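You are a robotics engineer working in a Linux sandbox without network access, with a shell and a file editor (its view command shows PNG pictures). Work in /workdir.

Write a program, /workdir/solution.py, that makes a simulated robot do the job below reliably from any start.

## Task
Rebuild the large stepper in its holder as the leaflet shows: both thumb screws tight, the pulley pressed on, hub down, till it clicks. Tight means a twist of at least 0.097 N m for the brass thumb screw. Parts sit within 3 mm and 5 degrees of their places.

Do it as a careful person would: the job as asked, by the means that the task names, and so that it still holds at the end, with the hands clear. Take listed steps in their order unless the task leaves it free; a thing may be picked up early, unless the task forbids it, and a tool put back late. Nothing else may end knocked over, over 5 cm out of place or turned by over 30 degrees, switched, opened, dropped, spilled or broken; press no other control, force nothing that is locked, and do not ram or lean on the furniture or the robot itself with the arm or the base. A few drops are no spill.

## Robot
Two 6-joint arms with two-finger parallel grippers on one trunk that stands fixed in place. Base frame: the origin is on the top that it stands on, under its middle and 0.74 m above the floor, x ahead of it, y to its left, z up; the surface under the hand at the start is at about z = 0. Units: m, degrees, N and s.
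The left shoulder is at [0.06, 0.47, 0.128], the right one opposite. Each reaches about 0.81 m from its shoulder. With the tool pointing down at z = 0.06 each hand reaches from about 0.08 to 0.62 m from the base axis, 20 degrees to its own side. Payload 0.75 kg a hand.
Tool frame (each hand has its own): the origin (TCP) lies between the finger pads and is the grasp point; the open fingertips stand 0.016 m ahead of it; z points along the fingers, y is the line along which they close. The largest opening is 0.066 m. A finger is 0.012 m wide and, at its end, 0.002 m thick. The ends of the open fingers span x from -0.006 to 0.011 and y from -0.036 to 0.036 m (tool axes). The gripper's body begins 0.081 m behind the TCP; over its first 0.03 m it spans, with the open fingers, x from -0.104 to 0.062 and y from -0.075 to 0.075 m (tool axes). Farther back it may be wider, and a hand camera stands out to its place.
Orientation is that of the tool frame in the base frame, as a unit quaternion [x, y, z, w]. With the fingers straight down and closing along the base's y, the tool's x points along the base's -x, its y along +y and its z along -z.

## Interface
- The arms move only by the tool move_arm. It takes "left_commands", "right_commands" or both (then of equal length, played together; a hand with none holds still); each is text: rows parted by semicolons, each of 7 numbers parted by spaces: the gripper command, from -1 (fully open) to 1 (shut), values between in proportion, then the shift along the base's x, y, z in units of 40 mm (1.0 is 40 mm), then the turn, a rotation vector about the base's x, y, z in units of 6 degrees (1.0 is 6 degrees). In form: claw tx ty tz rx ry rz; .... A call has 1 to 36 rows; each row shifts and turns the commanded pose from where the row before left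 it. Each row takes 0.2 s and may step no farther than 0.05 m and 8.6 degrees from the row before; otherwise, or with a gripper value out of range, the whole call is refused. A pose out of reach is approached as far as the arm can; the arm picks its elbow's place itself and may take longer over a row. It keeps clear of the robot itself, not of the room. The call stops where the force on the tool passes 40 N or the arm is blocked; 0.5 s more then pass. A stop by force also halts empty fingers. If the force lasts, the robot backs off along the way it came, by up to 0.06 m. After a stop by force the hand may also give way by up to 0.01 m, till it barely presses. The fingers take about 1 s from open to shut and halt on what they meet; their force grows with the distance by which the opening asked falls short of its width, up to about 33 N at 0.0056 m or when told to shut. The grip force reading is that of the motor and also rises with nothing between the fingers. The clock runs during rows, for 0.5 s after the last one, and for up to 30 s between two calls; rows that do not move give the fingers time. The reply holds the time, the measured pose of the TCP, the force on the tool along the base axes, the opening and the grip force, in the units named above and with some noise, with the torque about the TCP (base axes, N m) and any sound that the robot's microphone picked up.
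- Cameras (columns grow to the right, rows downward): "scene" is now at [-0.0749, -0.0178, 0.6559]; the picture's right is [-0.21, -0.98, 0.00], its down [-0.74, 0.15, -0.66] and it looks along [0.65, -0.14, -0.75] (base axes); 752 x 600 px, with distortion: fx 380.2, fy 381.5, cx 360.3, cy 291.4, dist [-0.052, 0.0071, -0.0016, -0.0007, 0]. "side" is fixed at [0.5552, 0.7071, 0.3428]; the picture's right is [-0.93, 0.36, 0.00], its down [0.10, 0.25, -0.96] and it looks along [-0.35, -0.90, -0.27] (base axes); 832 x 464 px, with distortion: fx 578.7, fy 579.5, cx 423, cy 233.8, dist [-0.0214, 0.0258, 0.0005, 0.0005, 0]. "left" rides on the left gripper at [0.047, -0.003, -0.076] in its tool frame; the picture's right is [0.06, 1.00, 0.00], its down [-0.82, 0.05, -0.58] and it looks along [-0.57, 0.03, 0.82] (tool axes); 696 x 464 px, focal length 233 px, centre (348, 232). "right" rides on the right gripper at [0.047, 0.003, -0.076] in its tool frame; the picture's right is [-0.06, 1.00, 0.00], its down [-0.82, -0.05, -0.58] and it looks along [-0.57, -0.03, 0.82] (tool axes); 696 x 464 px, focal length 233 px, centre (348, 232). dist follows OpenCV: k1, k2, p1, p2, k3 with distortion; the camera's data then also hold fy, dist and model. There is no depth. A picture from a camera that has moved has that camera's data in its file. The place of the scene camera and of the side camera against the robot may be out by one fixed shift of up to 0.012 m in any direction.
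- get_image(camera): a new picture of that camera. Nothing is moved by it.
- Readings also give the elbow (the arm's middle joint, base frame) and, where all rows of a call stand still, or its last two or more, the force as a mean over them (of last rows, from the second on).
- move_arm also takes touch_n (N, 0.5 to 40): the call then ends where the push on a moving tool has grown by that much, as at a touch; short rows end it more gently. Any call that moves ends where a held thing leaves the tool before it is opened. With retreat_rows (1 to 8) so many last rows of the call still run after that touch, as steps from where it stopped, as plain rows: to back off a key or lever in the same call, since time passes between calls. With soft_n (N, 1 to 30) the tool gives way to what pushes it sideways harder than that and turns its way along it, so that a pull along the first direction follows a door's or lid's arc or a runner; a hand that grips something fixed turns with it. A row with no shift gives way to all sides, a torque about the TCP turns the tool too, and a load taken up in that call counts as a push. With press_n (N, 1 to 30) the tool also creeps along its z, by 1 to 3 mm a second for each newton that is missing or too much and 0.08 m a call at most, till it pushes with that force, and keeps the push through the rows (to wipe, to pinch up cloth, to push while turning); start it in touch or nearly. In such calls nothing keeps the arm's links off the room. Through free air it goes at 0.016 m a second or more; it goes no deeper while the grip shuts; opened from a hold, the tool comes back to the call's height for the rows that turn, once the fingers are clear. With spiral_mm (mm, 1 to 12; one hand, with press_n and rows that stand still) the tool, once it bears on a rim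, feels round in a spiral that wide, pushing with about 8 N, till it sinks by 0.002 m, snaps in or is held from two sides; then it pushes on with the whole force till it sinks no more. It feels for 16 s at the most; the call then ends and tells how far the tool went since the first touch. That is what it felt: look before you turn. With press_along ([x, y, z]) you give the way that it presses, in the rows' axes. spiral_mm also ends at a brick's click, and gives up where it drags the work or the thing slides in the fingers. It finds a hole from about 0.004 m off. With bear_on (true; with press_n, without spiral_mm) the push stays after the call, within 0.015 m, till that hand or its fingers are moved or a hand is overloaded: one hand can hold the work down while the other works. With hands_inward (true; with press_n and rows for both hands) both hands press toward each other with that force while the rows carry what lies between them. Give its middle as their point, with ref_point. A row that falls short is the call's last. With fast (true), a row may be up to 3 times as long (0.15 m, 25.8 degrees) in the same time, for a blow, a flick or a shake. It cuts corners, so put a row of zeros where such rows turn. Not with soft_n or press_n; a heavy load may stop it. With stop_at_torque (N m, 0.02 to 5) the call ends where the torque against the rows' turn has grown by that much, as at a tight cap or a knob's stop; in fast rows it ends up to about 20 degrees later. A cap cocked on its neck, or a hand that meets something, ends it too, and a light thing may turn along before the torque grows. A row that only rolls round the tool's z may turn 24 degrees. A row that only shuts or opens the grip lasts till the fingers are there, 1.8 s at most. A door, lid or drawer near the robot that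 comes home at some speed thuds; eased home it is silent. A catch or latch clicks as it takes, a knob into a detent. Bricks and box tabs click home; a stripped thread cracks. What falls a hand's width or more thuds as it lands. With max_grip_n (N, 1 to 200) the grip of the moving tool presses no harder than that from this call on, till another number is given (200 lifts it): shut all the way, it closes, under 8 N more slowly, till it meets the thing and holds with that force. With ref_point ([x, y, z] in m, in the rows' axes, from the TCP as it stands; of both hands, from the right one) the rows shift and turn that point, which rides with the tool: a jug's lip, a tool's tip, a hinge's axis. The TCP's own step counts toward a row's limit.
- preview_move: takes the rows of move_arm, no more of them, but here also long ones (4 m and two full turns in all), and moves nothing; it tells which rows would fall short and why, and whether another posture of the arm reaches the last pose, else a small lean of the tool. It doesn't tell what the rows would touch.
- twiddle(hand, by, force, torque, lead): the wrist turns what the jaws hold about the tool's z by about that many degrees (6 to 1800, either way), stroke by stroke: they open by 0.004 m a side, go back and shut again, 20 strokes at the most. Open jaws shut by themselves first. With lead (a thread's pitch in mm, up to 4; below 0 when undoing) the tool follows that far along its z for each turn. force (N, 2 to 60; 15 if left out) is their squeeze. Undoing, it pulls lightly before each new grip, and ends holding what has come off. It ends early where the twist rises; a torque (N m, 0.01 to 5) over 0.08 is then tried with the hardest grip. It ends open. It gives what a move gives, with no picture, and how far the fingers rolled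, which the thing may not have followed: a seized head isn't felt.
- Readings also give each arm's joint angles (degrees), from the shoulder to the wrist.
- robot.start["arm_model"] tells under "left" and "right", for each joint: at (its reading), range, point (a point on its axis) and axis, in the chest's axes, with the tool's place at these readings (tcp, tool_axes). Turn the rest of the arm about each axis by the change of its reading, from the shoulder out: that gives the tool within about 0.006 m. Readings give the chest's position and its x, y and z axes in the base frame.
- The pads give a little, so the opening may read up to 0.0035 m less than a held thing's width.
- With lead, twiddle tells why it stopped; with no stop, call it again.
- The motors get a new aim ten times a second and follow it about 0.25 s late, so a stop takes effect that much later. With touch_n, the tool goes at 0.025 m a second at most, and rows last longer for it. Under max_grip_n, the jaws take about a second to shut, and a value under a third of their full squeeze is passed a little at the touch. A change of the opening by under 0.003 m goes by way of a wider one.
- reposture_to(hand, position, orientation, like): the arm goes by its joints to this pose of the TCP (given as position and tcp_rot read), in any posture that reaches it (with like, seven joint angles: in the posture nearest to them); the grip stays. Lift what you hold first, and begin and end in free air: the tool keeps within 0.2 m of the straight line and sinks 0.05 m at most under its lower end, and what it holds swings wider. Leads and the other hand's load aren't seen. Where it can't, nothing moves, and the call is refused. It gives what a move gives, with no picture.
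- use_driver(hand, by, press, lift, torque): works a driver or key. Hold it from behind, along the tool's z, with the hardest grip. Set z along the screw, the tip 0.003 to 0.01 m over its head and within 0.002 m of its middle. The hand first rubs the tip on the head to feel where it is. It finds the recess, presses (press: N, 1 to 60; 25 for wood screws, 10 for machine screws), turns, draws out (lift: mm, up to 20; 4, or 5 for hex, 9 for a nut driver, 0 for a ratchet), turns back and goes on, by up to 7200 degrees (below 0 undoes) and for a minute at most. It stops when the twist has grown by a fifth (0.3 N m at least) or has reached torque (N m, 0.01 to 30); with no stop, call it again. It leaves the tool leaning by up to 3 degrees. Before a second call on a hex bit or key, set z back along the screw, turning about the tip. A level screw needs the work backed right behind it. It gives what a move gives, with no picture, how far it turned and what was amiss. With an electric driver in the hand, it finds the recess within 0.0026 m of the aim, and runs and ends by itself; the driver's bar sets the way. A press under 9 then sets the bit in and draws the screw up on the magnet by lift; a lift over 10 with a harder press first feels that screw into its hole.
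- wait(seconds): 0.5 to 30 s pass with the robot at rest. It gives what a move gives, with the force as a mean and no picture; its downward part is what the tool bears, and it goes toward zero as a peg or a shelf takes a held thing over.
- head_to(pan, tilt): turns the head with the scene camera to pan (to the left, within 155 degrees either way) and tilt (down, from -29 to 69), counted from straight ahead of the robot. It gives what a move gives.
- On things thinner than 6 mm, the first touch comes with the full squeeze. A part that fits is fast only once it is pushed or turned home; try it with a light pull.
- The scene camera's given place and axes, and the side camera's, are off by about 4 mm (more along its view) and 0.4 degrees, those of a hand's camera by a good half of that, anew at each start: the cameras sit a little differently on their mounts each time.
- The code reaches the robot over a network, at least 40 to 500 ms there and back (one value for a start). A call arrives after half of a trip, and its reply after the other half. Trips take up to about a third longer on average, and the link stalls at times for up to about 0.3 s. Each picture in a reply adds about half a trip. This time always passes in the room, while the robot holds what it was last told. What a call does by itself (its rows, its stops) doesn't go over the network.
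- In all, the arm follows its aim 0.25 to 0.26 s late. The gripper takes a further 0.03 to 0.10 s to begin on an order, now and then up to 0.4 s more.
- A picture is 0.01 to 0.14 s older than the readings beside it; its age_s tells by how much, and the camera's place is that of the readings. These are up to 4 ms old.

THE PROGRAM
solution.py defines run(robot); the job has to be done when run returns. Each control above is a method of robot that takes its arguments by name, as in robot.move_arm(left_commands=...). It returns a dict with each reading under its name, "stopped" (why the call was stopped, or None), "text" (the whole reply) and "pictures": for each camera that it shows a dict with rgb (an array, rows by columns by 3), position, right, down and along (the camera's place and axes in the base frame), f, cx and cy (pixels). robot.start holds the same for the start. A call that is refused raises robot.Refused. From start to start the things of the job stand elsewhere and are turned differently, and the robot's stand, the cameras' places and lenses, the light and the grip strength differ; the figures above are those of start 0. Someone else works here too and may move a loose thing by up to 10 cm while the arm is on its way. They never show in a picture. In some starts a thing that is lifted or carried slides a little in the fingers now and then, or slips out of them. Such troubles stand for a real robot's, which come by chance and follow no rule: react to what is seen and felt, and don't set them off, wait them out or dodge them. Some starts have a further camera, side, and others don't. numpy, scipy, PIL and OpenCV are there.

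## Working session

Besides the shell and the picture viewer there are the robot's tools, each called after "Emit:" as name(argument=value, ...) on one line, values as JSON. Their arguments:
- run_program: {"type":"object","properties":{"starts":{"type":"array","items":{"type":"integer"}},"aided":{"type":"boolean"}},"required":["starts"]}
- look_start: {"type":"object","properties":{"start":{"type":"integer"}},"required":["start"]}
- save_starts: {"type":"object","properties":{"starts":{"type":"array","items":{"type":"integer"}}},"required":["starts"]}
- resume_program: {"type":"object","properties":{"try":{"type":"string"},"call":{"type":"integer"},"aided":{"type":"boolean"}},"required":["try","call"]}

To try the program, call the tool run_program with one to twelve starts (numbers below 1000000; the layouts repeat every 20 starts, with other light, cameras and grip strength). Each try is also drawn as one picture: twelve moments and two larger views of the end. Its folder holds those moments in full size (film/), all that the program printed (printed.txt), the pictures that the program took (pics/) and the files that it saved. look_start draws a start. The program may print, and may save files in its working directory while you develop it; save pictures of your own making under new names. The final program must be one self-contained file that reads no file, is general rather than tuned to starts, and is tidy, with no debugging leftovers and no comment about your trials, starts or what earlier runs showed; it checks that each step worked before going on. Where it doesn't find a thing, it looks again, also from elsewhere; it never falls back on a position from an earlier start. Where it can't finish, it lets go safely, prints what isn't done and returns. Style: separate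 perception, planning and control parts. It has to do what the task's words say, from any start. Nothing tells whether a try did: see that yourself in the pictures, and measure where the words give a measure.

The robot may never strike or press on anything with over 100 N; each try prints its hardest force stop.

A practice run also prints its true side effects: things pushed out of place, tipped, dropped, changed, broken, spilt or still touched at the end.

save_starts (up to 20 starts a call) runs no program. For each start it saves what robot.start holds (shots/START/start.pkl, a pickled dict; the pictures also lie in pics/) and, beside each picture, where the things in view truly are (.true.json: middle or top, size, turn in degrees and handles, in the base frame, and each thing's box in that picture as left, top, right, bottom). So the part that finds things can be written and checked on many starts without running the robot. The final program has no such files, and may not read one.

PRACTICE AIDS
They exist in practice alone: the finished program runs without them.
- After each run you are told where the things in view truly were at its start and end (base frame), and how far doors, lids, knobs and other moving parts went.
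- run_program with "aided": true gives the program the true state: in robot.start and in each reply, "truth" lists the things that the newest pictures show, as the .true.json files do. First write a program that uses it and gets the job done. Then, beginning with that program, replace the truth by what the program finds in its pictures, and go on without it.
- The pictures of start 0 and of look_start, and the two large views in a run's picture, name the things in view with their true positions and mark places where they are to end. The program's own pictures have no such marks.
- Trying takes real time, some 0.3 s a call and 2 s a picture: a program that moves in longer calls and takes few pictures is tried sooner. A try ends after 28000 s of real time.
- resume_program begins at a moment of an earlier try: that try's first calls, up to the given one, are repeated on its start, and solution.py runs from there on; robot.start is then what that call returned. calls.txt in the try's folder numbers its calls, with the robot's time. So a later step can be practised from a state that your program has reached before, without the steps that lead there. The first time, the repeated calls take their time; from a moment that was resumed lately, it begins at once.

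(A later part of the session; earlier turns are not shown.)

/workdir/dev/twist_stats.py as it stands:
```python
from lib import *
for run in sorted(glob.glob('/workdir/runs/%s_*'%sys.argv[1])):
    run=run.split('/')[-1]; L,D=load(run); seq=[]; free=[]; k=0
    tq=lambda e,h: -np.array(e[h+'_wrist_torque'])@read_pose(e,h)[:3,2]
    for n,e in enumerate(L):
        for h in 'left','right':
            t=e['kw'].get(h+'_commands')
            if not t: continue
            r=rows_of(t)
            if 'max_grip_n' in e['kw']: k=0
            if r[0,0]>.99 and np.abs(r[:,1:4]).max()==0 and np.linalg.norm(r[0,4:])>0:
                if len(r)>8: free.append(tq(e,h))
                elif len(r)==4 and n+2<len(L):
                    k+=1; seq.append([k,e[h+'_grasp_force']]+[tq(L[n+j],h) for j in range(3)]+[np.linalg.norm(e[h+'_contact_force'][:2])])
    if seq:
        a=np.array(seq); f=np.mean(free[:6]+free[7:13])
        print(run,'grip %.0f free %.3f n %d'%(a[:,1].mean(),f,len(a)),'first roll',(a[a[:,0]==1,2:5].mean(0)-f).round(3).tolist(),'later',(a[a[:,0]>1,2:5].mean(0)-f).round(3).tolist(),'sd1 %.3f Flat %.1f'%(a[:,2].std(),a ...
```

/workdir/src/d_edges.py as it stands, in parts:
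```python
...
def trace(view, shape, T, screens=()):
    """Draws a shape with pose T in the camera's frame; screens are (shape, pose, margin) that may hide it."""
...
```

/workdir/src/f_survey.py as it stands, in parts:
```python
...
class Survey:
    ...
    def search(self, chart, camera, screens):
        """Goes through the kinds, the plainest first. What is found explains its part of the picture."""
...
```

```bash
cd /workdir && awk '/^\[ 43 /,/^\[ 76 /' runs/017_start319/trace.txt | cut -c1-190 | grep -v "miss \|holder  " | head -70
```

```text
[ 43   85]    l stator        sup 0.86 vis 172 sur 0.6 ok  d[ 0.7  0.2  0.2 -0.1  0.3  0. ]
[ 43   85] == set_in ['stator']
[ 44   92]  move l pos [324.2  49.6  90.3] lag [-0.44 -1.17  0.06 -0.23 -0.3  -0.13] F [-1.4  2.  -1.5] open 56.3
[ 45   92]    l stator        sup 0.86 vis 172 sur 0.5 ok  d[-0.1  0.1 -0.1  0.   0.1 -0. ] seat[ 1.5 -0.  22.   0.  -0.4  0.3]
[ 45   92]    l rear end cap  sup 0.57 vis  25 sur 1.9 ok  d[ 0.2  1.3 -0.2  0.1 -0.1 -0.9] seat[-0.2  1.2 -0.2  0.1 -0.1 -1.1]
[ 46   94]  move l pos [324.2  51.5  75.7] lag [-0.16 -1.73 -0.1  -0.23 -0.22 -0.01] F [ 2.5 -6.4 -2.1] open 56.3
[ 47   94]    l stator        sup 0.78 vis 172 sur 0.5 ok  d[-0.1  0.1  0.   0.1  0.1 -0. ] seat[ 1.3  0.3  7.5  0.2 -0.5 -0.1]
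[ 47   94]    l rear end cap  sup 0.76 vis  19 sur 1.9 ok  d[-0.3  0.9 -0.1 -0.   0.   0.3] seat[-0.7  1.9 -0.1 -0.   0.  -0.4]
[ 48   96]  move l pos [323.7  51.6  75.3] lag [-0.14 -2.25 -0.81 -0.26  0.3  -0.38] F [ 2.5 -3.2 -5.9] open 56.3
[ 49   96]    l stator        sup 0.81 vis 172 sur 0.3 ok  d[-0.  0.  0.  0.  0.  0.] seat[ 1.5  0.3  7.1  0.4 -0.5 -0. ]
[ 49   96]    l rear end cap  sup 0.76 vis  17 sur 1.9 ok  d[-0.   0.6 -0.1 -0.   0.   0.2] seat[-0.6  2.1 -0.  -0.   0.  -0.4]
[ 50   97]  move l pos [323.5  51.4  75.8] lag [-0.17 -2.31 -0.58 -0.15  0.06 -0.49] F [ 1.8 -3.1 -5.3] open 56.3
[ 51   97]    l stator        sup 0.78 vis 172 sur 0.3 ok  d[-0.  0. -0.  0.  0.  0.] seat[ 1.3 -0.   7.4  0.3 -0.5 -0.1]
[ 51   97]    l rear end cap  sup 0.73 vis  18 sur 1.3 ok  d[ 0.   0.3 -0.  -0.   0.   0.1] seat[-0.6  2.1 -0.  -0.   0.  -0.3]
[ 52  100]  move l pos [324.2  51.4  71.3] lag [-0.22 -0.52  0.24 -0.17 -0.64 -0.63] F [ 2.3 -3.2 10.3] open 56.3
[ 53  100]    l stator        sup 0.80 vis 172 sur 0.3 ok  d[ 0.  -0.  -0.  -0.  -0.1 -0. ] seat[ 2.4 -0.5  3.1 -0.2 -1.  -0.2]
[ 53  100]    l rear end cap  sup 0.80 vis  18 sur 1.3 ok  d[ 0.5  0.3 -0.1 -0.   0.   0.1] seat[-0.1  2.2 -0.1 -0.   0.  -0.2]
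[ 53  100] LOWER stator to [-0.2 -0.3 -3.5] got [ 2.  -0.6  3.2 -0.2 -1.  -0.3]
[ 54  102]  move l pos [322.8  53.3  73.9] lag [-0.16 -1.64 -1.48 -0.18  0.2  -0.38] F [-3.1  5.5 -6.2] open 56.3
[ 55  102]    l stator        sup 0.82 vis 172 sur 0.3 ok  d[-0.   0.1  0.   0.1 -0.   0. ] seat[ 0.5  1.5  5.7  0.5 -0.6 -0. ]
[ 56  104]  move l pos [323.5  52.4  75.1] lag [-0.18 -1.76 -1.09 -0.18 -0.05 -0.23] F [-3.3  5.6 -4.8] open 56.3
[ 57  104]    l stator        sup 0.80 vis 172 sur 0.2 ok  d[-0. -0.  0. -0.  0.  0.] seat[ 1.5  0.6  7.1  0.3 -0.7 -0. ]
[ 57  104]    l rear end cap  sup 0.87 vis  17 sur 0.9 ok  d[ 0.2  0.2 -0.1 -0.   0.   0.1] seat[-0.2  2.4 -0.1 -0.   0.  -0.2]
[ 58  106]  move l pos [323.2  52.3  75.5] lag [-0.14 -1.68 -0.58 -0.13 -0.16 -0.21] F [-0.6 -0.5 -5.1] open 56.3
[ 59  106]    l stator        sup 0.81 vis 172 sur 1.0 ok  d[-0.   0.1  0.1  0.1  0.   0. ] seat[ 1.1  0.7  7.4  0.5 -0.7 -0.1]
[ 59  106]    l rear end cap  sup 0.94 vis  16 sur 0.6 ok  d[ 0.1  0.1 -0.  -0.   0.   0.1] seat[-0.2  2.4 -0.  -0.   0.  -0.1]
[ 60  108]  move l pos [324.1  52.3  71.1] lag [ 0.12 -0.46  0.06 -0.35 -0.66 -0.01] F [0.  0.5 7.6] open 56.3
[ 61  108]    l stator        sup 0.82 vis 172 sur 0.4 ok  d[ 0.  -0.1  0.  -0.1 -0.1  0. ] seat[ 2.2 -0.7  2.9 -0.4 -0.7 -0.2]
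[ 61  108]    l rear end cap  sup 0.84 vis  19 sur 1.3 ok  d[0.6 0.4 0.  0.  0.  0. ] seat[ 0.3  2.8  0.  -0.   0.  -0.1]
[ 61  108] LOWER stator to [-0.3 -0.2 -3.5] got [ 1.8 -1.   3.  -0.4 -0.7 -0.3]
[ 62  110]  move l pos [324.3  51.7  73.9] lag [-0.16 -1.26 -1.14 -0.21  0.16 -0.28] F [-3.   5.4 -4.1] open 56.3
[ 63  110]    l stator        sup 0.82 vis 172 sur 0.5 ok  d[-0.  -0.1 -0.  -0.1  0.  -0. ] seat[ 1.6 -0.2  5.9  0.2 -0.4 -0. ]
[ 63  110]    l rear end cap  sup 0.90 vis  17 sur 0.3 ok  d[ 0.1 -0.1  0.  -0.   0.   0. ] seat[ 0.1  2.4  0.  -0.   0.  -0.1]
[ 64  112]  move l pos [324.1  52.2  74.3] lag [-0.14 -2.47 -0.63 -0.28 -0.01  0.14] F [ 1.4 -4.7 -6.1] open 56.3
[ 65  112]    l stator        sup 0.81 vis 173 sur 0.4 ok  d[ 0.  -0.1 -0.  -0.1  0.  -0. ] seat[ 1.5  0.   6.2  0.2 -0.4 -0.1]
[ 65  112]    l rear end cap  sup 0.81 vis  17 sur 0.2 ok  d[ 0.1 -0.  -0.  -0.   0.  -0. ] seat[ 0.1  2.5 -0.  -0.   0.  -0.1]
[ 66  114]  move l pos [323.4  52.3  74.4] lag [-0.2  -1.6  -0.79  0.08 -0.11 -0.36] F [-2.2  5.4 -5.6] open 56.3
[ 67  114]    l stator        sup 0.82 vis 172 sur 0.3 ok  d[ 0. -0. -0. -0.  0. -0.] seat[ 0.4 -0.2  6.2  0.1 -0.  -0.3]
[ 67  114]    l rear end cap  sup 0.91 vis  16 sur 0.3 ok  d[-0.  -0.1  0.   0.  -0.  -0. ] seat[ 0.1  2.5  0.  -0.   0.  -0.1]
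[ 68  116]  move l pos [324.7  51.1  71.2] lag [-0.2  -0.47  0.07 -0.08 -0.41 -0.72] F [ 1.8 -1.8  8.9] open 56.3
[ 69  116]    l stator        sup 0.83 vis 172 sur 0.4 ok  d[ 0.   0.1  0.   0.1 -0.1 -0. ] seat[ 2.  -1.   2.9 -0.3 -0.6 -0.3]
[ 69  116]    l rear end cap  sup 0.81 vis  19 sur 1.1 ok  d[ 0.5  0.3 -0.   0.   0.   0. ] seat[ 0.6  2.8 -0.  -0.   0.  -0.1]
[ 69  116] LOWER stator to [-0.2 -0.7 -3.5] got [ 1.6 -1.3  3.  -0.3 -0.6 -0.3]
[ 70  118]  move l pos [324.8  52.9  75. ] lag [-0.11 -2.5  -0.9  -0.21 -0.12 -0.43] F [ 1.1 -2.1 -6.3] open 56.3
[ 71  118]    l stator        sup 0.83 vis 172 sur 0.4 ok  d[ 0.   0.1  0.   0.1 -0.  -0. ] seat[ 2.2  1.   7.1  0.5 -0.7 -0.2]
[ 71  118]    l rear end cap  sup 0.94 vis  10 sur 0.3 BAD d[ 0.1 -0.  -0.  -0.  -0.  -0. ] seat[ 0.5  2.5 -0.  -0.   0.  -0.1]
[ 72  120]  move l pos [324.4  52.8  75.5] lag [-0.2  -2.29 -0.7  -0.03  0.12 -0.26] F [ 1.7 -4.5 -4.8] open 56.3
[ 73  120]    l stator        sup 0.84 vis 172 sur 0.4 ok  d[-0.   0.1  0.   0.1  0.   0. ] seat[ 1.2  0.9  7.2  0.5 -0.4  0.2]
[ 73  120]    l rear end cap  sup 0.96 vis  15 sur 0.1 ok  d[-0. -0.  0.  0.  0.  0.] seat[ 0.3  2.5  0.  -0.   0.  -0.1]
[ 74  123]  move l pos [326.   52.3  71.6] lag [-0.21 -0.63  0.44 -0.44 -0.75 -0.15] F [ 2.9 -4.4 10.9] open 56.3
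[ 75  123]    l stator        sup 0.83 vis 172 sur 1.1 ok  d[-0.   0.2  0.   0.3  0.   0.1] seat[ 3.4  0.4  3.6  0.4 -0.9 -0.1]
[ 75  123]    l rear end cap  sup 0.86 vis  18 sur 0.8 ok  d[ 0.4 -0.  -0.  -0.   0.   0.1] seat[ 0.7  2.6 -0.  -0.   0.  -0. ]
[ 75  123] LOWER stator to [ 0.2  0.5 -3.5] got [ 3.   0.4  3.6  0.3 -0.9 -0.2]
[ 76  124]  move l pos [323.7  52.3  75.1] lag [-0.24 -2.24 -0.83 -0.09  0.32 -0.06] F [ 5.7 -8.6 -4.6] open 56.3
```

```bash
cd /workdir && awk '/^\[ 21 /,/^\[ 49 /' runs/017_start309/trace.txt | cut -c1-190 | grep -v "miss \|holder  " | head -60
```

```text
[ 21   40]    l rear end cap  sup 0.75 vis 208 sur 0.9 ok  d[ 1.1 -0.2 -0.2 -0.1 -0.1 -0.3]
[ 21   40] == set_in ['rear end cap']
[ 23   49]  move l pos [362.8  46.7  57.5] lag [-0.33 -0.42 -0.39 -0.04 -0.31 -0.24] F [ 0.2 -0.2  1.3] open 56.2
[ 24   49]    l rear end cap  sup 0.82 vis 208 sur 0.5 ok  d[ 0.1  0.1 -0.1  0.1  0.   0. ] seat[ 0.7  1.8 23.1  0.5 -0.   0.2]
[ 25   50]  move l pos [363.4  44.3  43.9] lag [-0.16 -0.66 -0.01  0.06 -0.19 -0.15] F [ 0.3 -1.5  1.9] open 56.2
[ 26   50]    l rear end cap  sup 0.83 vis 208 sur 0.3 ok  d[ 0.   0.   0.  -0.1 -0.   0. ] seat[ 0.1 -1.5  9.9 -0.4  0.2  0. ]
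[ 27   52]  move l pos [362.9  46.2  43.7] lag [-0.15 -1.2  -0.71 -0.11 -0.12  0.17] F [-0.9  1.3 -0.8] open 56.2
[ 28   52]    l rear end cap  sup 0.85 vis 208 sur 0.3 ok  d[ 0.  0.  0. -0.  0.  0.] seat[ 0.3  0.8  9.6  0.1  0.2 -0. ]
[ 29   54]  move l pos [362.9  45.6  37.3] lag [-0.15 -0.32  0.23 -0.1  -0.93 -0.15] F [-0.8  2.3  6.6] open 56.2
[ 30   54]    l rear end cap  sup 0.85 vis 223 sur 1.1 ok  d[ 0.1 -0.3 -0.  -1.8 -0.5  0.1] seat[ 0.1 -0.3  3.2 -1.9 -0.2  0. ]
[ 30   54] LOWER rear end cap to [ 0.1 -0.1 -1.2] got [ 0.3 -0.2  3.4 -1.9 -0.2  0.1]
[ 31   55]  move l pos [363.2  45.6  44.8] lag [-0.18 -0.41 -1.2  -0.14  0.03  0.11] F [-5.2  9.7 -1.2] open 56.2
[ 32   55]    l rear end cap  sup 0.84 vis 220 sur 0.9 ok  d[ 0.1 -0.  -0.  -0.2 -0.1  0.1] seat[ 0.3 -0.1 10.5 -0.4  0.   0.1]
[ 33   57]  move l pos [363.4  45.3  37.2] lag [-0.14 -0.24  0.11 -0.2  -0.7   0.46] F [-0.4  0.5  7.5] open 56.2
[ 34   57]    l rear end cap  sup 0.83 vis 224 sur 1.6 ok  d[ 0.1 -0.4  0.2 -2.9 -0.6  0.2] seat[ 0.5 -0.8  3.2 -3.  -0.6  0.4]
[ 34   57] LOWER rear end cap to [-0.   0.  -1.2] got [ 0.4 -0.9  3.2 -3.  -0.5  0.3]
[ 35   58]  move l pos [364.1  44.2  42.1] lag [-0.17 -0.81 -0.89 -0.12 -0.1   0.24] F [-6.7 10.1 -1.7] open 56.2
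[ 36   58]    l rear end cap  sup 0.83 vis 225 sur 0.5 ok  d[ 0.  -0.   0.  -0.1  0.   0. ] seat[ 0.5 -1.1  8.3 -0.1  0.1  0.2]
[ 37   60]  move l pos [364.9  42.7  38.4] lag [-0.11 -0.28  0.39 -0.26 -0.59  0.19] F [ 4.3 -4.6 11.1] open 56.2
[ 38   60]    l rear end cap  sup 0.81 vis 223 sur 2.5 ok  d[-0.  -0.1  0.1 -0.9  0.   0.1] seat[ 0.9 -2.7  4.7 -1.5 -0.1  0.1]
[ 38   60] LOWER rear end cap to [ 0.1 -0.8 -1.2] got [ 0.8 -2.9  4.8 -1.3 -0.1  0.1]
[ 39   61]  move l pos [362.4  45.6  42.6] lag [-0.11 -0.48 -1.49  0.18  0.2   0.19] F [-7.2  9.4 -1. ] open 56.2
[ 40   61]    l rear end cap  sup 0.80 vis 223 sur 1.5 ok  d[-0.  -0.1 -0.  -0.4 -0.   0. ] seat[-0.1  1.3  8.8 -0.4  0.2 -0. ]
[ 41   63]  move l pos [363.6  44.6  37.5] lag [-0.08 -0.26 -0.3   0.04 -0.66 -0.27] F [-7.9 10.9  5.5] open 56.2
[ 42   63]    l rear end cap  sup 0.82 vis 209 sur 2.2 ok  d[-0.  -0.1  0.1 -0.8 -0.  -0. ] seat[ 0.3 -0.3  3.9 -0.9  0.1 -0. ]
[ 42   63] LOWER rear end cap to [ 0.6  0.5 -1.2] got [ 0.4 -0.4  3.9 -0.8  0.1 -0.1]
[ 43   64]  move l pos [363.6  43.7  42.1] lag [-0.16 -0.85 -0.87 -0.17  0.05 -0.09] F [-6.7 11.7 -0.9] open 56.2
[ 44   64]    l rear end cap  sup 0.80 vis 212 sur 0.9 ok  d[ 0.1 -0.2  0.1 -1.7 -0.2  0.1] seat[ 0.3 -0.9  8.5 -1.8  0.1  0.1]
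[ 45   66]  move l pos [362.1  42.7  42.4] lag [-0.22 -0.88 -0.74  0.03 -0.1   0.02] F [-7.  10.3 -1.1] open 56.2
[ 46   66]    l rear end cap  sup 0.82 vis 212 sur 0.6 ok  d[ 0.  -0.  -0.  -0.2 -0.  -0.1] seat[-1.5 -0.8  8.9 -0.1 -0.2  0.1]
[ 47   67]  move l pos [363.5  43.4  36. ] lag [-0.1  -0.37  0.06 -0.18 -0.35  0.01] F [ 4.4 -7.1 10.4] open 56.2
[ 48   67]    l rear end cap  sup 0.81 vis 224 sur 2.7 ok  d[-0.  -1.   0.2 -5.5  0.2  0.2] seat[ 0.1 -2.1  2.9 -5.7 -0.6  0.2]
[ 48   67] LOWER rear end cap to [-0.7 -0.  -1.2] got [ 0.3 -1.9  2.8 -5.7 -0.7  0.2]
[ 49   68]  move l pos [363.9  44.5  43.8] lag [-0.17  0.03 -2.13  0.1   0.56  0.34] F [-9.5 12.3 -1.4] open 56.2
```

```bash
cd /workdir && cat dev/show.py; cat dev/zoom.py; awk '/^\[ 28 /,/^\[ 33 /' runs/017_start319/trace.txt | cut -c1-190 | grep -v "miss "; awk '/^\[ 93 /,/^\[110 /' runs/017_start319/trace.txt | cut -c1-190 | grep -v "miss "
```

```text
from lib import *
run=sys.argv[1]; L,D=load(run); ns=[int(x) for x in sys.argv[2:] if x[0].isdigit()]
if 'full' in sys.argv: ims=[(255*(view_of(run,L,n).rgb[...,::-1]/255)**.7).clip(0,255).astype(np.uint8) for n in ns]
else: ims=[overlay(run,L,D,n,dots='raw' not in sys.argv,size=450 if len(ns)>4 else 600) for n in ns]
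mont(ims,min(len(ims),4 if len(ns)>4 and 'full' not in sys.argv else 2),labels=ns)
from lib import *
run=sys.argv[1]; L,D=load(run); kind=sys.argv[2]; ns=[int(x) for x in sys.argv[3:]]
ims=[]
for n in ns:
    v=view_of(run,L,n); d=[d for d in D if d['n']==n and kind in d['kind']][0]
    t=trace(v,KINDS[d['kind']].shape,d['T'],screens_of(d)); c=(t.pixels.max(0)+t.pixels.min(0))/2; r=(t.pixels.max(0)-t.pixels.min(0)).max()/2+14; z=225/r
    for dots in (0,1):
        im=crop((255*(v.rgb[...,::-1]/255).clip(0,1)**0.7).astype(np.uint8),*c,r,z)
        if dots:
            for p in t.pixels: cv2.circle(im,tuple(((p-c+r)*z*16).astype(int)),16,(0,0,255),-1,cv2.LINE_AA,4)
        ims.append(im)
mont(ims,4,labels=[n for n in ns for _ in (0,1)])
[ 28   59]    l rear end cap  sup 0.82 vis 234 sur 0.5 ok  d[ 0.   0.   0.   0.1  0.  -0. ] seat[-0.4 -0.   0.9  0.1  0.4 -0.2]
[ 28   59]    l holder        sup 0.87 vis 111 sur 1.8 ok  d[-0.2  0.1  0.2 -0.3  0.3  0. ]
[ 28   59] LOWER rear end cap to [-0.  -0.  -1.2] got [-0.3 -0.2  0.7  0.3  0.1 -0.2]
[ 28   59] == let_go ['rear end cap']
[ 29   61]  move l pos [324.2  57.9  36.7] lag [-0.4  -1.03 -0.63  0.09  0.14 -0.08] F [-2.6  5.4 -2.1] open 56.0
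[ 31   64]  move l pos [323.2  56.6  63.9] lag [-0.36 -1.9  -0.98  0.33  0.35 -0.46] F [ 0.4 -0.9 -3.9] open 66.0
[ 32   64]    l rear end cap  sup 0.84 vis 231 sur 0.7 ok  d[-0.3  0.1 -0.1  0.2  0.6  0.1] seat[-0.6 -0.   0.6  0.5  0.8 -0.2]
[ 32   64]    l holder        sup 0.87 vis 132 sur 0.8 ok  d[ 0.2  0.2 -0.1  0.1 -0.2 -0. ]
[ 32   64] SETTLE rear end cap [-0.6 -0.2  0.7  0.5  0.8 -0.2]
[ 32   64] == install ['stator']
[ 32   64] == inspect ['stator']
[ 33   72]  move l pos [369.6 195.6 112.2] lag [-0.02 -0.65  0.17 -0.11 -0.21 -0.4 ] F [ 1.1 -0.6  3.1] open 66.0
[ 93  142]    l stator        sup 0.83 vis 172 sur 0.6 ok  d[ 0.  -0.1  0.  -0.2 -0.  -0. ] seat[ 1.8 -1.4  2.7 -0.7 -0.3 -0.2]
[ 93  142]    l rear end cap  sup 0.85 vis  19 sur 0.9 ok  d[ 0.5 -0.2 -0.  -0.   0.   0. ] seat[ 1.   2.5  0.  -0.   0.  -0. ]
[ 93  142]    l holder        sup 0.86 vis  78 sur 0.6 ok  d[ 0.1 -0.1 -0.2 -0.1 -0.   0. ]
[ 93  142] LOWER stator to [-0.5 -0.6 -3.5] got [ 1.3 -1.2  2.8 -0.6 -0.3 -0.2]
[ 93  142] TROUBLE the stator doesn't go in
[ 93  142] == recover []
[ 94  145]  move l pos [324.4  51.9 107.4] lag [-0.04 -2.48 -1.63 -0.14  0.29 -0.15] F [-0.6 -0.7 -7.8] open 56.3
[ 95  150]  move l pos [330.9 299.7 252.9] lag [ 0.07 -1.67 -1.02 -0.02  0.21 -0.72] F [ 1.9 -1.7 -5.8] open 56.3
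[ 96  150] SURVEY front end cap [ 178. -244.   14.] tilt 1 yaw 61 score 0.93 guises 0
[ 96  150] SURVEY pulley [339. -46.  14.] tilt 0 yaw 0 score 0.89 guises 0
[ 96  150] SURVEY thumb screw [ 367. -183.   77.] tilt 0 yaw 0 score 0.80 guises 1
[ 96  150] SURVEY thumb screw [ 429. -183.   77.] tilt 0 yaw 0 score 0.79 guises 1
[ 96  150] SURVEY rotor [ 491. -274.   21.] tilt 90 yaw -69 score 0.64 guises 3
[ 96  150] HEAD 0 leaflet (array([0.54, 0.09]), 0, np.float64(0.44)) places 139 clutter 4
[ 96  150] == install ['stator']
[ 96  150] == check_motor []
[ 97  156]  move l pos [322.1  82.1 246. ] lag [-0.39 -0.71 -1.49 -0.3  -0.13 -0.03] F [-5.   8.7 -7.8] open 56.3
[ 98  156]    l holder        sup 0.81 vis  81 sur 1.1 ok  d[-0.5 -1.8 -0.3 -0.3 -0.1 -0.1]
[ 98  156]    l rear end cap  sup 0.85 vis  91 sur 2.8 ok  d[-1.3 -2.1  0.3  0.  -0.  -0.3] seat[-0.6  0.6  0.3  0.  -0.  -0.3]
[ 98  156] == set_in ['stator']
[ 99  160]  move l pos [322.6  49.   89.4] lag [-0.43 -1.02  0.02 -0.08 -0.38 -0.32] F [ 1.4 -0.9 -0.5] open 56.3
[100  160]    l stator        sup 0.85 vis 172 sur 0.1 ok  d[ 0.1 -0.  -0.1 -0.  -0.1 -0.1] seat[ 0.7 -0.7 20.9 -0.  -0.3  0. ]
[100  160]    l rear end cap  sup 0.83 vis  23 sur 1.1 ok  d[ 1.   0.   0.2 -0.  -0.   0.3] seat[ 0.5  0.6  0.3 -0.  -0.   0. ]
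[100  160]    l holder        sup 0.89 vis  90 sur 0.6 ok  d[-0.2  0.  -0.  -0.  -0.1 -0. ]
[101  162]  move l pos [323.6  49.3  76. ] lag [-0.18 -0.89 -0.17 -0.21 -0.1  -0.3 ] F [ 1.8 -1.8 -0.8] open 56.3
[102  162]    l stator        sup 0.77 vis 172 sur 0.3 ok  d[-0.   0.   0.   0.1  0.   0. ] seat[ 1.3 -0.1  7.6  0.2 -0.5  0.1]
[102  162]    l rear end cap  sup 0.73 vis  24 sur 0.2 ok  d[-0.1  0.   0.1  0.   0.   0. ] seat[-0.5  0.6  0.1 -0.   0.  -0. ]
[102  162]    l holder        sup 0.87 vis  86 sur 0.5 ok  d[ 0.   0.1 -0.1  0.  -0.1  0. ]
[103  164]  move l pos [323.3  49.6  75.8] lag [-0.17 -1.51 -0.74 -0.31  0.16 -0.03] F [ 2.9 -3.6 -3.6] open 56.3
[104  164]    l stator        sup 0.77 vis 172 sur 0.3 ok  d[-0.  0. -0.  0.  0.  0.] seat[ 0.7  0.   7.6  0.2 -0.4 -0.1]
[104  164]    l rear end cap  sup 0.73 vis  27 sur 0.4 ok  d[-0.1 -0.   0.   0.  -0.   0. ] seat[-0.5  0.5  0.  -0.   0.   0. ]
[104  164]    l holder        sup 0.89 vis  86 sur 0.7 ok  d[ 0.1  0.1  0.1  0.  -0.1 -0. ]
[105  167]  move l pos [323.3  49.1  69. ] lag [-0.17 -0.66  0.27 -0.21 -0.71 -0.6 ] F [ 3.7 -4.4  9.7] open 56.3
[106  167]    l stator        sup 0.81 vis 172 sur 0.3 ok  d[ 0.  -0.   0.1  0.  -0.  -0. ] seat[ 1.3 -0.6  0.6 -0.  -0.4 -0.1]
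[106  167]    l rear end cap  sup 0.75 vis  27 sur 0.7 ok  d[ 0.2 -0.2 -0.   0.   0.   0.1] seat[-0.2  0.4 -0.  -0.   0.   0.1]
[106  167]    l holder        sup 0.86 vis  88 sur 0.7 ok  d[ 0.   0.2 -0.1  0.   0.  -0. ]
[106  167] LOWER stator to [-0.1  0.1 -3.5] got [ 1.  -0.4  0.7 -0.  -0.4 -0.2]
[106  167] == let_go ['stator']
[107  168]  move l pos [323.2  49.1  69.2] lag [-0.17 -0.92 -0.53  0.03 -0.03 -0.11] F [ 0.7 -2.5  2.8] open 56.3
[109  172]  move l pos [324.5  48.5 102.4] lag [-0.1  -1.83 -1.27 -0.18  0.52 -0.17] F [ 0.5  0.3 -4.6] open 66.0
[110  172]    l stator        sup 0.81 vis 161 sur 1.0 ok  d[-0.4  0.2  0.1  0.5  0.7  0.4] seat[ 0.6 -0.3  0.8  0.5  0.3  0.2]
```

```bash
cd /workdir && cat > dev/seated_stats.py <<'E'
import re,glob,sys,numpy as np,collections
np.set_printoptions(precision=1,suppress=True,linewidth=200)
S=collections.defaultdict(list)
for f in sorted(sum([glob.glob('/workdir/runs/%s_*/trace.txt'%a) for a in sys.argv[1:]],[])):
    seated=set()
    for l in open(f):
        m=re.search(r'SETTLE (.*?) \[',l)
        if m: seated.add(m[1])
        m=re.search(r'PICK (.*?) (left|right)',l)
        if m: seated.discard(m[1])
        m=re.search(r'\] +[lr] (.*?) +sup ([\d.]+) vis +(\d+) sur ([\d.]+) (\w+) +d\[(.*?)\] seat\[(.*?)\]',l)
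        if m and m[1] in seated and m[5]!='BAD':
            v=int(m[3]); e=np.array(m[7].split(),float)
            S[m[1],int(np.digitize(v,[20,30,40,60,100]))].append([np.hypot(*e[:2]),abs(e[5]),float(m[2]),float(m[4])])
for k in sorted(S):
    a=np.array(S[k]); print('%-14s vis<%-4s n %4d lateral'%(k[0],[20,30,40,60,100,'inf'][k[1]],len(a)),np.percentile(a[:,0],[50,90,99,100]),'yaw',np.percentile(a[:,1],[50,90,99,100]),'sup %.2f'%np.median(a[:,2]),'sur',np.percentile(a[:,3],[50,90,99]))
E
python dev/seated_stats.py 016 017
```

```text
front end cap  vis<60   n   42 lateral [0.3 0.6 0.9 0.9] yaw [0.2 0.8 1.8 2. ] sup 0.78 sur [1.  1.4 1.7]
front end cap  vis<100  n  640 lateral [0.3 0.6 0.9 1.1] yaw [0.5 1.4 2.1 2.3] sup 0.78 sur [0.9 1.5 2.2]
front end cap  vis<inf  n  232 lateral [0.3 0.6 0.8 0.9] yaw [0.3 0.9 2.2 3. ] sup 0.80 sur [0.9 1.8 2.5]
pulley         vis<60   n    1 lateral [0.2 0.2 0.2 0.2] yaw [0. 0. 0. 0.] sup 0.71 sur [0.7 0.7 0.7]
rear end cap   vis<20   n   68 lateral [0.6 2.7 2.9 2.9] yaw [0.2 0.5 0.7 0.7] sup 0.88 sur [0.6 1.3 2.2]
rear end cap   vis<30   n  163 lateral [0.4 0.8 1.3 2. ] yaw [0.2 0.5 0.9 1.4] sup 0.82 sur [0.7 1.2 1.8]
rear end cap   vis<40   n   89 lateral [0.4 1.  1.6 2.3] yaw [0.2 0.6 1.3 2.4] sup 0.80 sur [0.6 1.6 2.4]
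rear end cap   vis<60   n  178 lateral [0.4 0.9 1.2 1.9] yaw [0.2 0.3 0.5 0.7] sup 0.81 sur [0.7 1.4 2.5]
rear end cap   vis<100  n   44 lateral [0.4 1.  1.3 1.4] yaw [0.1 0.4 0.5 0.5] sup 0.82 sur [0.9 1.6 2.8]
rear end cap   vis<inf  n    3 lateral [0.4 0.4 0.4 0.4] yaw [0.1 0.3 0.3 0.3] sup 0.87 sur [1.3 2.1 2.3]
rotor          vis<20   n   20 lateral [0.1 0.3 0.6 0.6] yaw [0. 0. 0. 0.] sup 0.74 sur [0.6 1.6 2.2]
rotor          vis<30   n  126 lateral [0.1 0.3 0.7 2.3] yaw [0. 0. 0. 0.] sup 0.69 sur [0.6 1.1 1.9]
rotor          vis<40   n  185 lateral [0.2 0.3 0.7 0.8] yaw [0. 0. 0. 0.] sup 0.72 sur [0.6 1.2 1.6]
rotor          vis<60   n    9 lateral [0.2 0.7 0.7 0.7] yaw [0. 0. 0. 0.] sup 0.73 sur [0.8 1.3 1.3]
rotor          vis<100  n    8 lateral [0.2 0.2 0.3 0.3] yaw [0. 0. 0. 0.] sup 0.73 sur [1.  1.6 1.6]
stator         vis<20   n   33 lateral [0.2 0.4 0.5 0.5] yaw [0.4 1.  1.2 1.2] sup 0.89 sur [0.6 1.2 1.6]
stator         vis<30   n   84 lateral [0.2 0.5 0.6 0.6] yaw [0.2 0.7 1.  1. ] sup 0.87 sur [0.8 1.5 3. ]
stator         vis<40   n   82 lateral [0.3 0.5 0.9 0.9] yaw [0.2 0.9 1.2 1.3] sup 0.87 sur [0.7 1.3 3. ]
stator         vis<60   n   80 lateral [0.3 0.4 0.8 0.9] yaw [0.2 0.6 1.  1. ] sup 0.89 sur [0.9 1.5 3.1]
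stator         vis<100  n   77 lateral [0.3 0.6 2.  2.5] yaw [0.2 0.6 0.9 1. ] sup 0.81 sur [0.9 1.4 3.2]
stator         vis<inf  n  229 lateral [0.3 0.7 1.6 1.8] yaw [0.3 0.7 1.  1. ] sup 0.81 sur [0.9 1.5 2.2]
thumb screw    vis<20   n    4 lateral [0.5 0.9 0.9 0.9] yaw [0. 0. 0. 0.] sup 0.91 sur [0.9 1.  1.1]
thumb screw    vis<30   n   66 lateral [0.5 1.1 1.8 1.8] yaw [0. 0. 0. 0.] sup 0.81 sur [0.7 1.1 1.5]
thumb screw    vis<40   n  565 lateral [0.4 0.8 1.2 1.7] yaw [0. 0. 0. 0.] sup 0.84 sur [0.7 1.1 1.4]
thumb screw    vis<60   n   11 lateral [0.5 1.2 1.3 1.3] yaw [0. 0. 0. 0.] sup 0.79 sur [0.7 1.2 1.4]
```

```bash
cd /workdir && awk '/^\[ 9[0-9] /,/^\[124 /' runs/017_start305/trace.txt | cut -c1-170 | grep "rotor\|TROUBLE\|==" | head -50; echo; awk '/^\[ 7[89] /,/^\[104 /' runs/017_start313/trace.txt | cut -c1-170 | grep "rotor\|TROUBLE\|==" | head -40
```

```text
[ 91  148]    r rotor         sup 0.55 vis 101 sur 0.3 ok  d[ 0. -0.  0. -0. -0. -0.] seat[-0.8 -0.7 50.  -0.4  0.3  0. ]
[ 93  150]    r rotor         sup 0.55 vis  98 sur 0.9 meh d[-0.1 -0.4  0.  -0.2  0.1 -0. ] seat[-0.8  1.  42.4 -0.1  0.3 -0. ]
[ 93  150] LOWER rotor to [-0.1  0.  41. ] got [-0.7  1.  42.4 -0.1  0.2  0. ]
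[ 95  152]    r rotor         sup 0.58 vis  98 sur 0.4 ok  d[-0.  -0.2 -0.  -0.1  0.  -0. ] seat[-0.1  1.3 36.2 -0.   0.2  0. ]
[ 95  152] LOWER rotor to [-0.1  0.  34.6] got [-0.3  1.3 36.4  0.   0.2 -0. ]
[ 97  154]    r rotor         sup 0.59 vis  88 sur 0.5 ok  d[-0.  -0.1  0.   0.  -0.  -0. ] seat[-1.8  1.2 29.6 -0.   0.4  0. ]
[ 97  154] LOWER rotor to [ 0.  -0.1 24.5] got [-1.6  1.2 29.4 -0.   0.4  0. ]
[ 99  155]    r rotor         sup 0.57 vis  98 sur 0.3 ok  d[ 0.  -0.1  0.  -0.1 -0.  -0. ] seat[ 0.   0.4 35.8 -0.2 -0.   0. ]
[101  157]    r rotor         sup 0.59 vis  86 sur 0.4 ok  d[-0.1  0.1  0.   0.1 -0.  -0. ] seat[-0.7  0.4 26.   0.1  0.3  0. ]
[101  157] LOWER rotor to [ 0.1 -0.1 24.6] got [-0.4  0.5 26.3  0.1  0.2 -0. ]
[103  160]    r rotor         sup 0.62 vis  80 sur 0.8 ok  d[ 0.   0.1  0.1  0.3 -0.1 -0. ] seat[-0.6  0.7 13.   0.3  0.6  0. ]
[103  160] LOWER rotor to [ 0.  -0.1 11. ] got [-0.6  0.5 12.7  0.2  0.6  0. ]
[105  162]    r rotor         sup 0.64 vis  80 sur 1.2 ok  d[ 0.2 -0.3  1.5  0.6 -0.4  0. ] seat[-0.4  0.5  6.   0.7  1.  -0. ]
[105  162] LOWER rotor to [ 0.  -0.1  1. ] got [-0.3  0.4  6.   0.7  1.  -0. ]
[107  163]    r rotor         sup 0.61 vis  80 sur 0.4 ok  d[-0.1 -0.1 -0.2 -0.1  0.  -0. ] seat[-0.1 -0.  12.1 -0.1  0.1  0. ]
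[109  165]    r rotor         sup 0.73 vis  60 sur 1.7 ok  d[-1.9 -4.2 -5.  -7.3  2.5  0. ] seat[ 3.3 -2.8 -1.9 -4.3 -6.3  0. ]
[109  165] LOWER rotor to [ 0.1 -0.   1. ] got [ 3.5 -2.7 -2.  -4.4 -6.3  0. ]
[109  165] == let_go ['rotor']
[113  170]    r rotor         sup 0.55 vis  72 sur 0.8 meh d[ 0.1 -0.5 -0.1  0.4  0.5  0. ] seat[ 4.  -2.8 -2.  -4.7 -5.8 -0. ]
[113  170] TROUBLE the rotor isn't down on its seat
[113  170] == recover []
[114  173] == doubt ['rotor']
[116  176] == install ['rotor']
[116  176] == check_motor []
[118  182] == inspect ['rotor']
[120  186]    r rotor         sup 0.66 vis  79 sur 1.8 ok  d[ 0.7  3.   6.8  8.3 -2.9  0.1] seat[ 0.9 -1.1  4.5  0.3  1.5 -0. ]
[120  186] IDENT rotor True True [401. -61.  55.] tilt 1 yaw -19 [0.64]
[120  186] PICK rotor right at [401. -61.  25.] tilt 0 slant 10/10 cost 0.08 [50. 30. 72.  2. 64. -8.]
[122  188]    r rotor         sup 0.59 vis  82 sur 0.9 ok  d[ 0.2  0.3 -0.1  0.3 -0.   0. ] seat[ 2.2 -1.1  3.5  0.1  0.6  0. ]
[124  190]    r rotor         sup 0.60 vis  88 sur 1.4 ok  d[ 0.1  0.5 -0.6  0.4 -0.   0. ] seat[ 2.  -1.1  3.   0.1  0.8 -0. ]

[ 79  118]    l rotor         sup 0.61 vis  79 sur 0.4 ok  d[-0.   0.1 -0.1  0.1  0.  -0. ] seat[ 0.6  1.5 43.  -0.   0.3 -0. ]
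[ 79  118] LOWER rotor to [-0.1 -0.  41. ] got [ 0.3  1.3 42.7 -0.   0.3 -0. ]
[ 81  120]    l rotor         sup 0.61 vis  79 sur 0.4 ok  d[ 0.1  0.1  0.   0.1 -0.  -0. ] seat[ 0.   1.7 36.6  0.2  0.2  0. ]
[ 81  120] LOWER rotor to [ 0.1 -0.1 34.6] got [ 0.3  1.6 36.7  0.1  0.2  0. ]
[ 83  122]    l rotor         sup 0.57 vis  69 sur 0.6 ok  d[-0.2  0.2 -0.   0.2  0.1 -0. ] seat[ 0.2  1.  25.6 -0.2  0.1 -0. ]
[ 83  122] LOWER rotor to [ 0.   0.1 24.6] got [ 0.2  1.1 25.7 -0.2  0.1  0. ]
[ 85  124]    l rotor         sup 0.56 vis  67 sur 0.4 ok  d[-0.1  0.1 -0.   0.1  0.1  0. ] seat[ 0.2  0.9 11.5 -0.1  0.1 -0. ]
[ 85  124] LOWER rotor to [ 0.  -0.1 11. ] got [ 0.4  0.6 11.4 -0.1  0.1  0. ]
[ 87  126]    l rotor         sup 0.58 vis  52 sur 0.5 ok  d[-0.   0.  -0.   0.1  0.   0. ] seat[ 0.3  1.   2.5 -0.1  0.2  0. ]
[ 87  126] LOWER rotor to [ 0.  -0.1  1. ] got [ 0.3  0.8  2.4 -0.   0.1  0. ]
[ 89  128]    l rotor         sup 0.69 vis  43 sur 0.8 ok  d[ 0.9 -0.5  0.7 -0.3 -0.9 -0. ] seat[-0.1  1.6 -2.1  0.8  0.8  0. ]
[ 89  128] LOWER rotor to [-0.  0. -5.] got [-0.3  1.8 -2.2  0.8  0.8 -0. ]
[ 89  128] == let_go ['rotor']
[ 93  133]    l rotor         sup 0.70 vis  74 sur 1.9 ok  d[-1.5  2.3  7.6 -0.2  0.4 -0. ] seat[-0.1 -1.   5.3  0.8  0.4  0. ]
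[ 93  133] TROUBLE the rotor isn't down on its seat
[ 93  133] == recover []
[ 94  136] == doubt ['rotor']
[ 96  140] == install ['rotor']
[ 96  140] == check_motor []
[ 98  145] == inspect ['rotor']
[100  149]    l rotor         sup 0.76 vis  46 sur 0.6 ok  d[ 1.5  0.2 -4.5  0.9  0.1  0. ] seat[-1.1 -0.4  0.8  0.   0.7 -0. ]
[100  149] IDENT rotor True True [311.  59.  51.] tilt 1 yaw -24 [0.76]
[100  149] SETTLE rotor [-0.1 -0.4  0.9  0.1  0.1 -0. ]
[100  149] == install ['front end cap']
[101  152] == check_motor []
[103  156]    r rotor         sup 0.81 vis  56 sur 1.0 ok  d[ 0.   0.2 -0.  -0.2  0.2 -0. ] seat[-0.   0.2  0.  -0.2  0.2 -0. ]
```

```bash
cd /workdir && python dev/twist_stats.py 016; python dev/twist_stats.py 017; grep "ROLL 20\|FIRM\|TROUBLE" runs/017_start310/trace.txt | cut -c1-175 | head -60
```

```text
016_start300 grip 33 free 0.097 n 2 first roll [0.181, 0.069, 0.037] later [0.106, 0.108, 0.108] sd1 0.037 Flat 6.1
016_start303 grip 33 free 0.099 n 2 first roll [0.094, 0.056, 0.044] later [0.182, 0.069, 0.039] sd1 0.044 Flat 3.8
016_start307 grip 29 free 0.098 n 2 first roll [0.133, 0.068, 0.035] later [0.211, 0.109, 0.041] sd1 0.039 Flat 4.5
016_start311 grip 32 free 0.091 n 4 first roll [0.113, 0.062, 0.002] later [0.109, 0.067, 0.007] sd1 0.067 Flat 5.4
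016_start317 grip 25 free 0.056 n 2 first roll [0.171, 0.078, 0.054] later [0.114, 0.09, 0.085] sd1 0.028 Flat 5.1
017_start301 grip 25 free 0.080 n 18 first roll [0.089, 0.036, 0.038] later [0.133, 0.065, 0.06] sd1 0.042 Flat 4.3
017_start302 grip 33 free 0.112 n 15 first roll [0.078, 0.022, 0.014] later [0.144, 0.073, 0.061] sd1 0.043 Flat 2.5
017_start304 grip 33 free 0.089 n 17 first roll [0.175, 0.077, 0.061] later [0.154, 0.07, 0.05] sd1 0.065 Flat 4.7
017_start305 grip 33 free 0.080 n 12 first roll [0.134, 0.067, 0.049] later [0.157, 0.076, 0.079] sd1 0.054 Flat 6.8
017_start306 grip 23 free 0.093 n 14 first roll [0.091, 0.054, 0.053] later [0.123, 0.075, 0.062] sd1 0.036 Flat 5.2
017_start308 grip 30 free 0.098 n 20 first roll [0.098, 0.038, 0.039] later [0.114, 0.074, 0.063] sd1 0.053 Flat 6.0
017_start310 grip 24 free 0.092 n 38 first roll [0.07, 0.015, 0.023] later [0.085, 0.039, 0.032] sd1 0.057 Flat 3.2
017_start312 grip 33 free 0.093 n 16 first roll [0.111, 0.05, 0.024] later [0.155, 0.077, 0.059] sd1 0.053 Flat 3.9
017_start313 grip 25 free 0.088 n 13 first roll [0.102, 0.062, 0.043] later [0.164, 0.075, 0.064] sd1 0.053 Flat 2.4
017_start314 grip 30 free 0.099 n 17 first roll [0.119, 0.059, 0.04] later [0.133, 0.074, 0.064] sd1 0.046 Flat 5.6
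017_start319 grip 28 free 0.090 n 27 first roll [0.106, 0.049, 0.028] later [0.09, 0.051, 0.036] sd1 0.046 Flat 3.1
[275  533] ROLL 20 twist 0.251 lag [-0.37 -0.07 -0.4  -0.05  0.12  0.37] pos [294.6  55.7 107.8] open 13.5 grip 23.7 F [-0.2  1.9  2.1]
[278  537] ROLL 20 twist 0.121 lag [-0.58 -0.2  -0.23 -0.29  0.07  0.33] pos [296.6  56.5 107.6] open 13.5 grip 23.9 F [-0.7  5.6  1.5]
[281  541] ROLL 20 twist 0.270 lag [-0.86 -0.27 -0.13 -0.34  0.55  0.49] pos [299.4  56.2 107.5] open 13.5 grip 24.0 F [ 3.1 -2.3  2.6]
[284  545] ROLL 20 twist 0.143 lag [-1.13 -0.23  0.02 -0.52  0.7   0.15] pos [302.3  56.8 108.7] open 12.4 grip 24.4 F [2.1 3.6 1.4]
[287  550] TROUBLE the left arm was stopped: stopped in row 4 (left hand): the held thing left the tool; the commanded pose is now the measured one
[301  581] ROLL 20 twist 0.160 lag [-0.61 -0.19 -0.49 -0.27 -0.04  0.33] pos [294.5  56.6 105.8] open 13.5 grip 24.1 F [1.3 1.9 2.2]
[304  585] ROLL 20 twist 0.180 lag [-0.92 -0.4  -0.11 -0.29 -0.19  0.24] pos [297.   56.9 105.9] open 13.5 grip 24.1 F [0.9 3.8 1. ]
[307  589] ROLL 20 twist 0.261 lag [-1.12 -0.3  -0.29 -0.37  0.37  0.3 ] pos [298.9  57.  105.8] open 13.5 grip 24.5 F [1.7 0.5 1. ]
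[310  593] FIRM 0.094 free 0.096 height -0.5 tilt 0
[314  598] ROLL 20 twist 0.130 lag [-0.27 -0.41 -0.8  -0.15  0.07  0.39] pos [296.   52.2 107. ] open 13.5 grip 23.9 F [-2.8  2.4  0.1]
[317  602] ROLL 20 twist 0.200 lag [-0.26 -0.43 -0.78  0.05  0.46  0.35] pos [295.8  50.9 106.9] open 13.8 grip 24.0 F [ 0.4 -1.3  0.6]
[320  606] ROLL 20 twist 0.230 lag [-0.07 -0.46 -0.73  0.06  0.28  0.45] pos [294.1  50.7 107. ] open 13.5 grip 23.8 F [-0.4 -1.5  0.6]
[323  610] FIRM 0.080 free 0.096 height -0.4 tilt 0
[327  615] ROLL 20 twist 0.142 lag [-0.11 -0.46 -0.92  0.02 -0.07  0.44] pos [295.2  49.1 106.7] open 13.5 grip 23.2 F [-0.1 -1.4  1.6]
[330  619] ROLL 20 twist 0.161 lag [ 0.06 -0.47 -0.91 -0.02 -0.07  0.54] pos [294.4  48.7 106.7] open 13.8 grip 23.9 F [-2.6  1.1  1.5]
[333  624] ROLL 20 twist 0.259 lag [ 0.14 -0.56 -0.79  0.18  0.06  0.45] pos [294.   47.3 106.6] open 13.5 grip 23.9 F [-0.7 -2.3  1.1]
[336  628] ROLL 20 twist 0.142 lag [ 0.3  -0.44 -0.9   0.22  0.03  0.31] pos [292.8  47.2 107. ] open 13.2 grip 24.1 F [-1.8 -2.9  3.4]
[339  632] ROLL 20 twist 0.201 lag [ 0.54 -0.46 -0.88  0.16 -0.02  0.53] pos [291.5  46.4 107. ] open 13.8 grip 24.2 F [-1.6 -1.8  3.9]
[342  636] ROLL 20 twist 0.250 lag [ 0.54 -0.46 -0.91  0.21 -0.13  0.73] pos [291.4  46.6 106.8] open 13.5 grip 23.5 F [-3.6 -1.4  2.7]
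[345  639] FIRM 0.108 free 0.096 height -0.4 tilt 0
[424  797] ROLL 20 twist 0.180 lag [-0.05 -0.51 -0.26 -0.1  -0.08  0.53] pos [246.9   4.5 107.1] open 13.5 grip 23.9 F [0.7 1.2 3.7]
[427  801] ROLL 20 twist 0.200 lag [-0.26 -0.52 -0.27 -0.    0.17  0.52] pos [245.9   5.8 107.1] open 13.5 grip 24.2 F [-1.   2.6  3.6]
[430  805] ROLL 20 twist 0.181 lag [-0.23 -0.5  -0.25 -0.21  0.31  0.39] pos [245.9   6.4 107.3] open 13.5 grip 24.0 F [-1.1 -2.8 -0.9]
[433  809] ROLL 20 twist 0.181 lag [-0.23 -0.63 -0.05 -0.35  0.33  0.68] pos [245.8   7.3 107.2] open 13.8 grip 24.1 F [0.8 4.9 2.9]
[436  813] FIRM 0.065 free 0.093 height -0.2 tilt 0
[440  818] ROLL 20 twist 0.189 lag [ 0.13 -0.52 -0.86 -0.2   0.07  0.81] pos [248.7   9.4 108.8] open 13.5 grip 23.8 F [-1.7 -3.  -0.3]
[443  822] ROLL 20 twist 0.120 lag [ 0.18 -0.54 -0.83 -0.03  0.18  0.33] pos [249.9   9.3 108.9] open 13.5 grip 24.2 F [-3.1 -8.2  0.2]
[446  826] ROLL 20 twist 0.160 lag [ 0.27 -0.6  -0.76 -0.03  0.32  0.31] pos [250.9   9.6 108.8] open 13.8 grip 24.3 F [-0.7 -2.5  0.3]
[449  830] ROLL 20 twist 0.193 lag [ 0.36 -0.64 -0.66  0.2   0.26  0.57] pos [252.3   9.  109. ] open 13.2 grip 24.1 F [-0.4 -1.8 -0.7]
[452  834] ROLL 20 twist 0.062 lag [ 0.48 -0.66 -0.63  0.17  0.26  0.35] pos [253.1   8.7 108.9] open 13.2 grip 24.1 F [2.  2.4 3. ]
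[455  838] ROLL 20 twist 0.160 lag [ 0.57 -0.72 -0.54  0.21  0.13  0.39] pos [253.8   8.2 108.9] open 13.8 grip 23.9 F [3.7 5.8 4.1]
[458  843] FIRM 0.058 free 0.093 height -0.3 tilt 0
[466  855] ROLL 20 twist 0.130 lag [-0.12 -0.52  0.07  0.13 -0.32  0.5 ] pos [246.8   5.2 107.8] open 13.8 grip 23.9 F [0.2 1.4 5.7]
[469  859] ROLL 20 twist 0.199 lag [-0.15 -0.54  0.02 -0.05  0.05  0.49] pos [246.5   6.6 107.3] open 13.5 grip 24.0 F [2.8 8.1 6.9]
[472  863] ROLL 20 twist 0.150 lag [-0.33 -0.42 -0.17 -0.04  0.1   0.35] pos [245.    6.5 107.4] open 13.5 grip 24.2 F [-0.5  1.4  1.2]
[475  867] ROLL 20 twist 0.191 lag [-0.34 -0.44 -0.13  0.06  0.16  0.59] pos [245.4   6.7 107.5] open 13.8 grip 23.6 F [-0.7 -1.6  1.6]
[478  871] ROLL 20 twist 0.210 lag [-0.   -0.5  -0.04 -0.06  0.17  0.47] pos [248.1   5.9 107.4] open 13.5 grip 24.4 F [0.7 4.2 2.1]
[481  875] FIRM 0.089 free 0.093 height -0.6 tilt 0
[485  881] ROLL 20 twist 0.131 lag [ 0.44 -0.67 -0.69  0.04 -0.15  0.21] pos [249.8   9.3 107.5] open 13.5 grip 24.2 F [ 0.3 -0.8  1.6]
[488  885] ROLL 20 twist 0.241 lag [ 0.51 -0.8  -0.5   0.06  0.03  0.75] pos [250.9  10.2 107.3] open 13.8 grip 24.2 F [2.7 1.3 1.5]
[491  889] ROLL 20 twist 0.220 lag [ 0.66 -0.8  -0.45  0.12 -0.07  0.52] pos [252.2   9.3 107.5] open 13.5 grip 23.8 F [2.6 0.9 1.6]
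[494  892] FIRM 0.078 free 0.093 height -0.2 tilt 0
[500  900] ROLL 20 twist 0.161 lag [-0.02 -0.45 -0.93  0.09 -0.19  0.49] pos [252.5   8.9 109. ] open 13.5 grip 23.7 F [-0.9 -4.   0.5]
[503  904] ROLL 20 twist 0.140 lag [ 0.18 -0.42 -0.99  0.1  -0.06  0.54] pos [254.2   8.4 109. ] open 13.5 grip 24.2 F [ 0.7 -0.5  2.8]
[506  908] ROLL 20 twist 0.170 lag [ 0.47 -0.5  -0.86  0.2  -0.16  0.45] pos [256.9   7.4 109. ] open 13.5 grip 24.1 F [-0.3 -4.2  1.2]
[509  912] FIRM 0.054 free 0.093 height 0.1 tilt 0
[514  924] TROUBLE no hand can take the pulley
[517  933] TROUBLE no hand can take the pulley
[518  933] TROUBLE no hand can take the pulley
[519  933] TROUBLE no hand can take the pulley
```

```bash
cd /workdir && grep " X " runs/018_start306/trace.txt | cut -c1-420; ls runs/017_start310/check*; grep -n "== tighten" runs/017_start310/trace.txt
```

```text
[ 70  368] X down -55.0 free 0.080
[111  393] X 5 5 grip 23.0 0.11@-56.0 0.11@-58.0 0.13@-62.0 0.19@-66.0 0.18@-69.0 0.19@-72.0 0.19@-75.0 0.15@-75.0 0.07@-76.0 0.12@-76.0 0.09@-76.0 0.14@-76.0 0.20@-77.0 0.16@-77.0 0.12@-78.0 0.11@-78.0 end -77.0
[134  406] X 5 5 grip 23.3 0.05@-77.0 0.12@-77.0 0.17@-78.0 0.17@-78.0 0.14@-79.0 0.06@-79.0 0.04@-79.0 0.08@-79.0 end -79.0
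[145  414] X 20 5 grip 23.0 0.11@-80.0 0.14@-81.0 0.10@-81.0 end -81.0
[156  422] X 20 5 grip 23.1 0.14@-81.0 0.19@-82.0 0.14@-82.0 end -82.0
[175  439] X 20 5 grip 23.0 0.11@-82.0 0.18@-83.0 0.02@-83.0 end -82.0
[188  448] X 20 5 grip 22.7 0.20@-83.0 0.16@-84.0 0.07@-84.0 end -84.0
[199  455] X 20 20 grip 22.9 0.15@-84.0 0.14@-85.0 0.12@-85.0 end -85.0
[212  463] X 20 20 grip 22.6 0.20@-85.0 0.15@-85.0 0.12@-85.0 end -85.0
[241  482] X -5 5 grip 22.9 -0.30@-83.0 -0.29@-83.0 -0.10@-83.0 -0.16@-82.0 -0.14@-82.0 -0.09@-82.0 -0.22@-82.0 -0.22@-82.0 -0.11@-82.0 -0.07@-82.0 end -82.0
runs/017_start310/check000.pkl
runs/017_start310/check004.pkl
runs/017_start310/check032.pkl
runs/017_start310/check053.pkl
runs/017_start310/check081.pkl
runs/017_start310/check106.pkl
runs/017_start310/check138.pkl
runs/017_start310/check168.pkl
runs/017_start310/check199.pkl
runs/017_start310/check287.pkl
runs/017_start310/check291.pkl
runs/017_start310/check346.pkl
runs/017_start310/check510.pkl
runs/017_start310/check514.pkl
runs/017_start310/check517.pkl
runs/017_start310/check518.pkl
runs/017_start310/check519.pkl
504:[199  384] == tighten ['thumb screw']
628:[291  558] == tighten ['thumb screw']
688:[346  642] == tighten ['thumb screw']
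```

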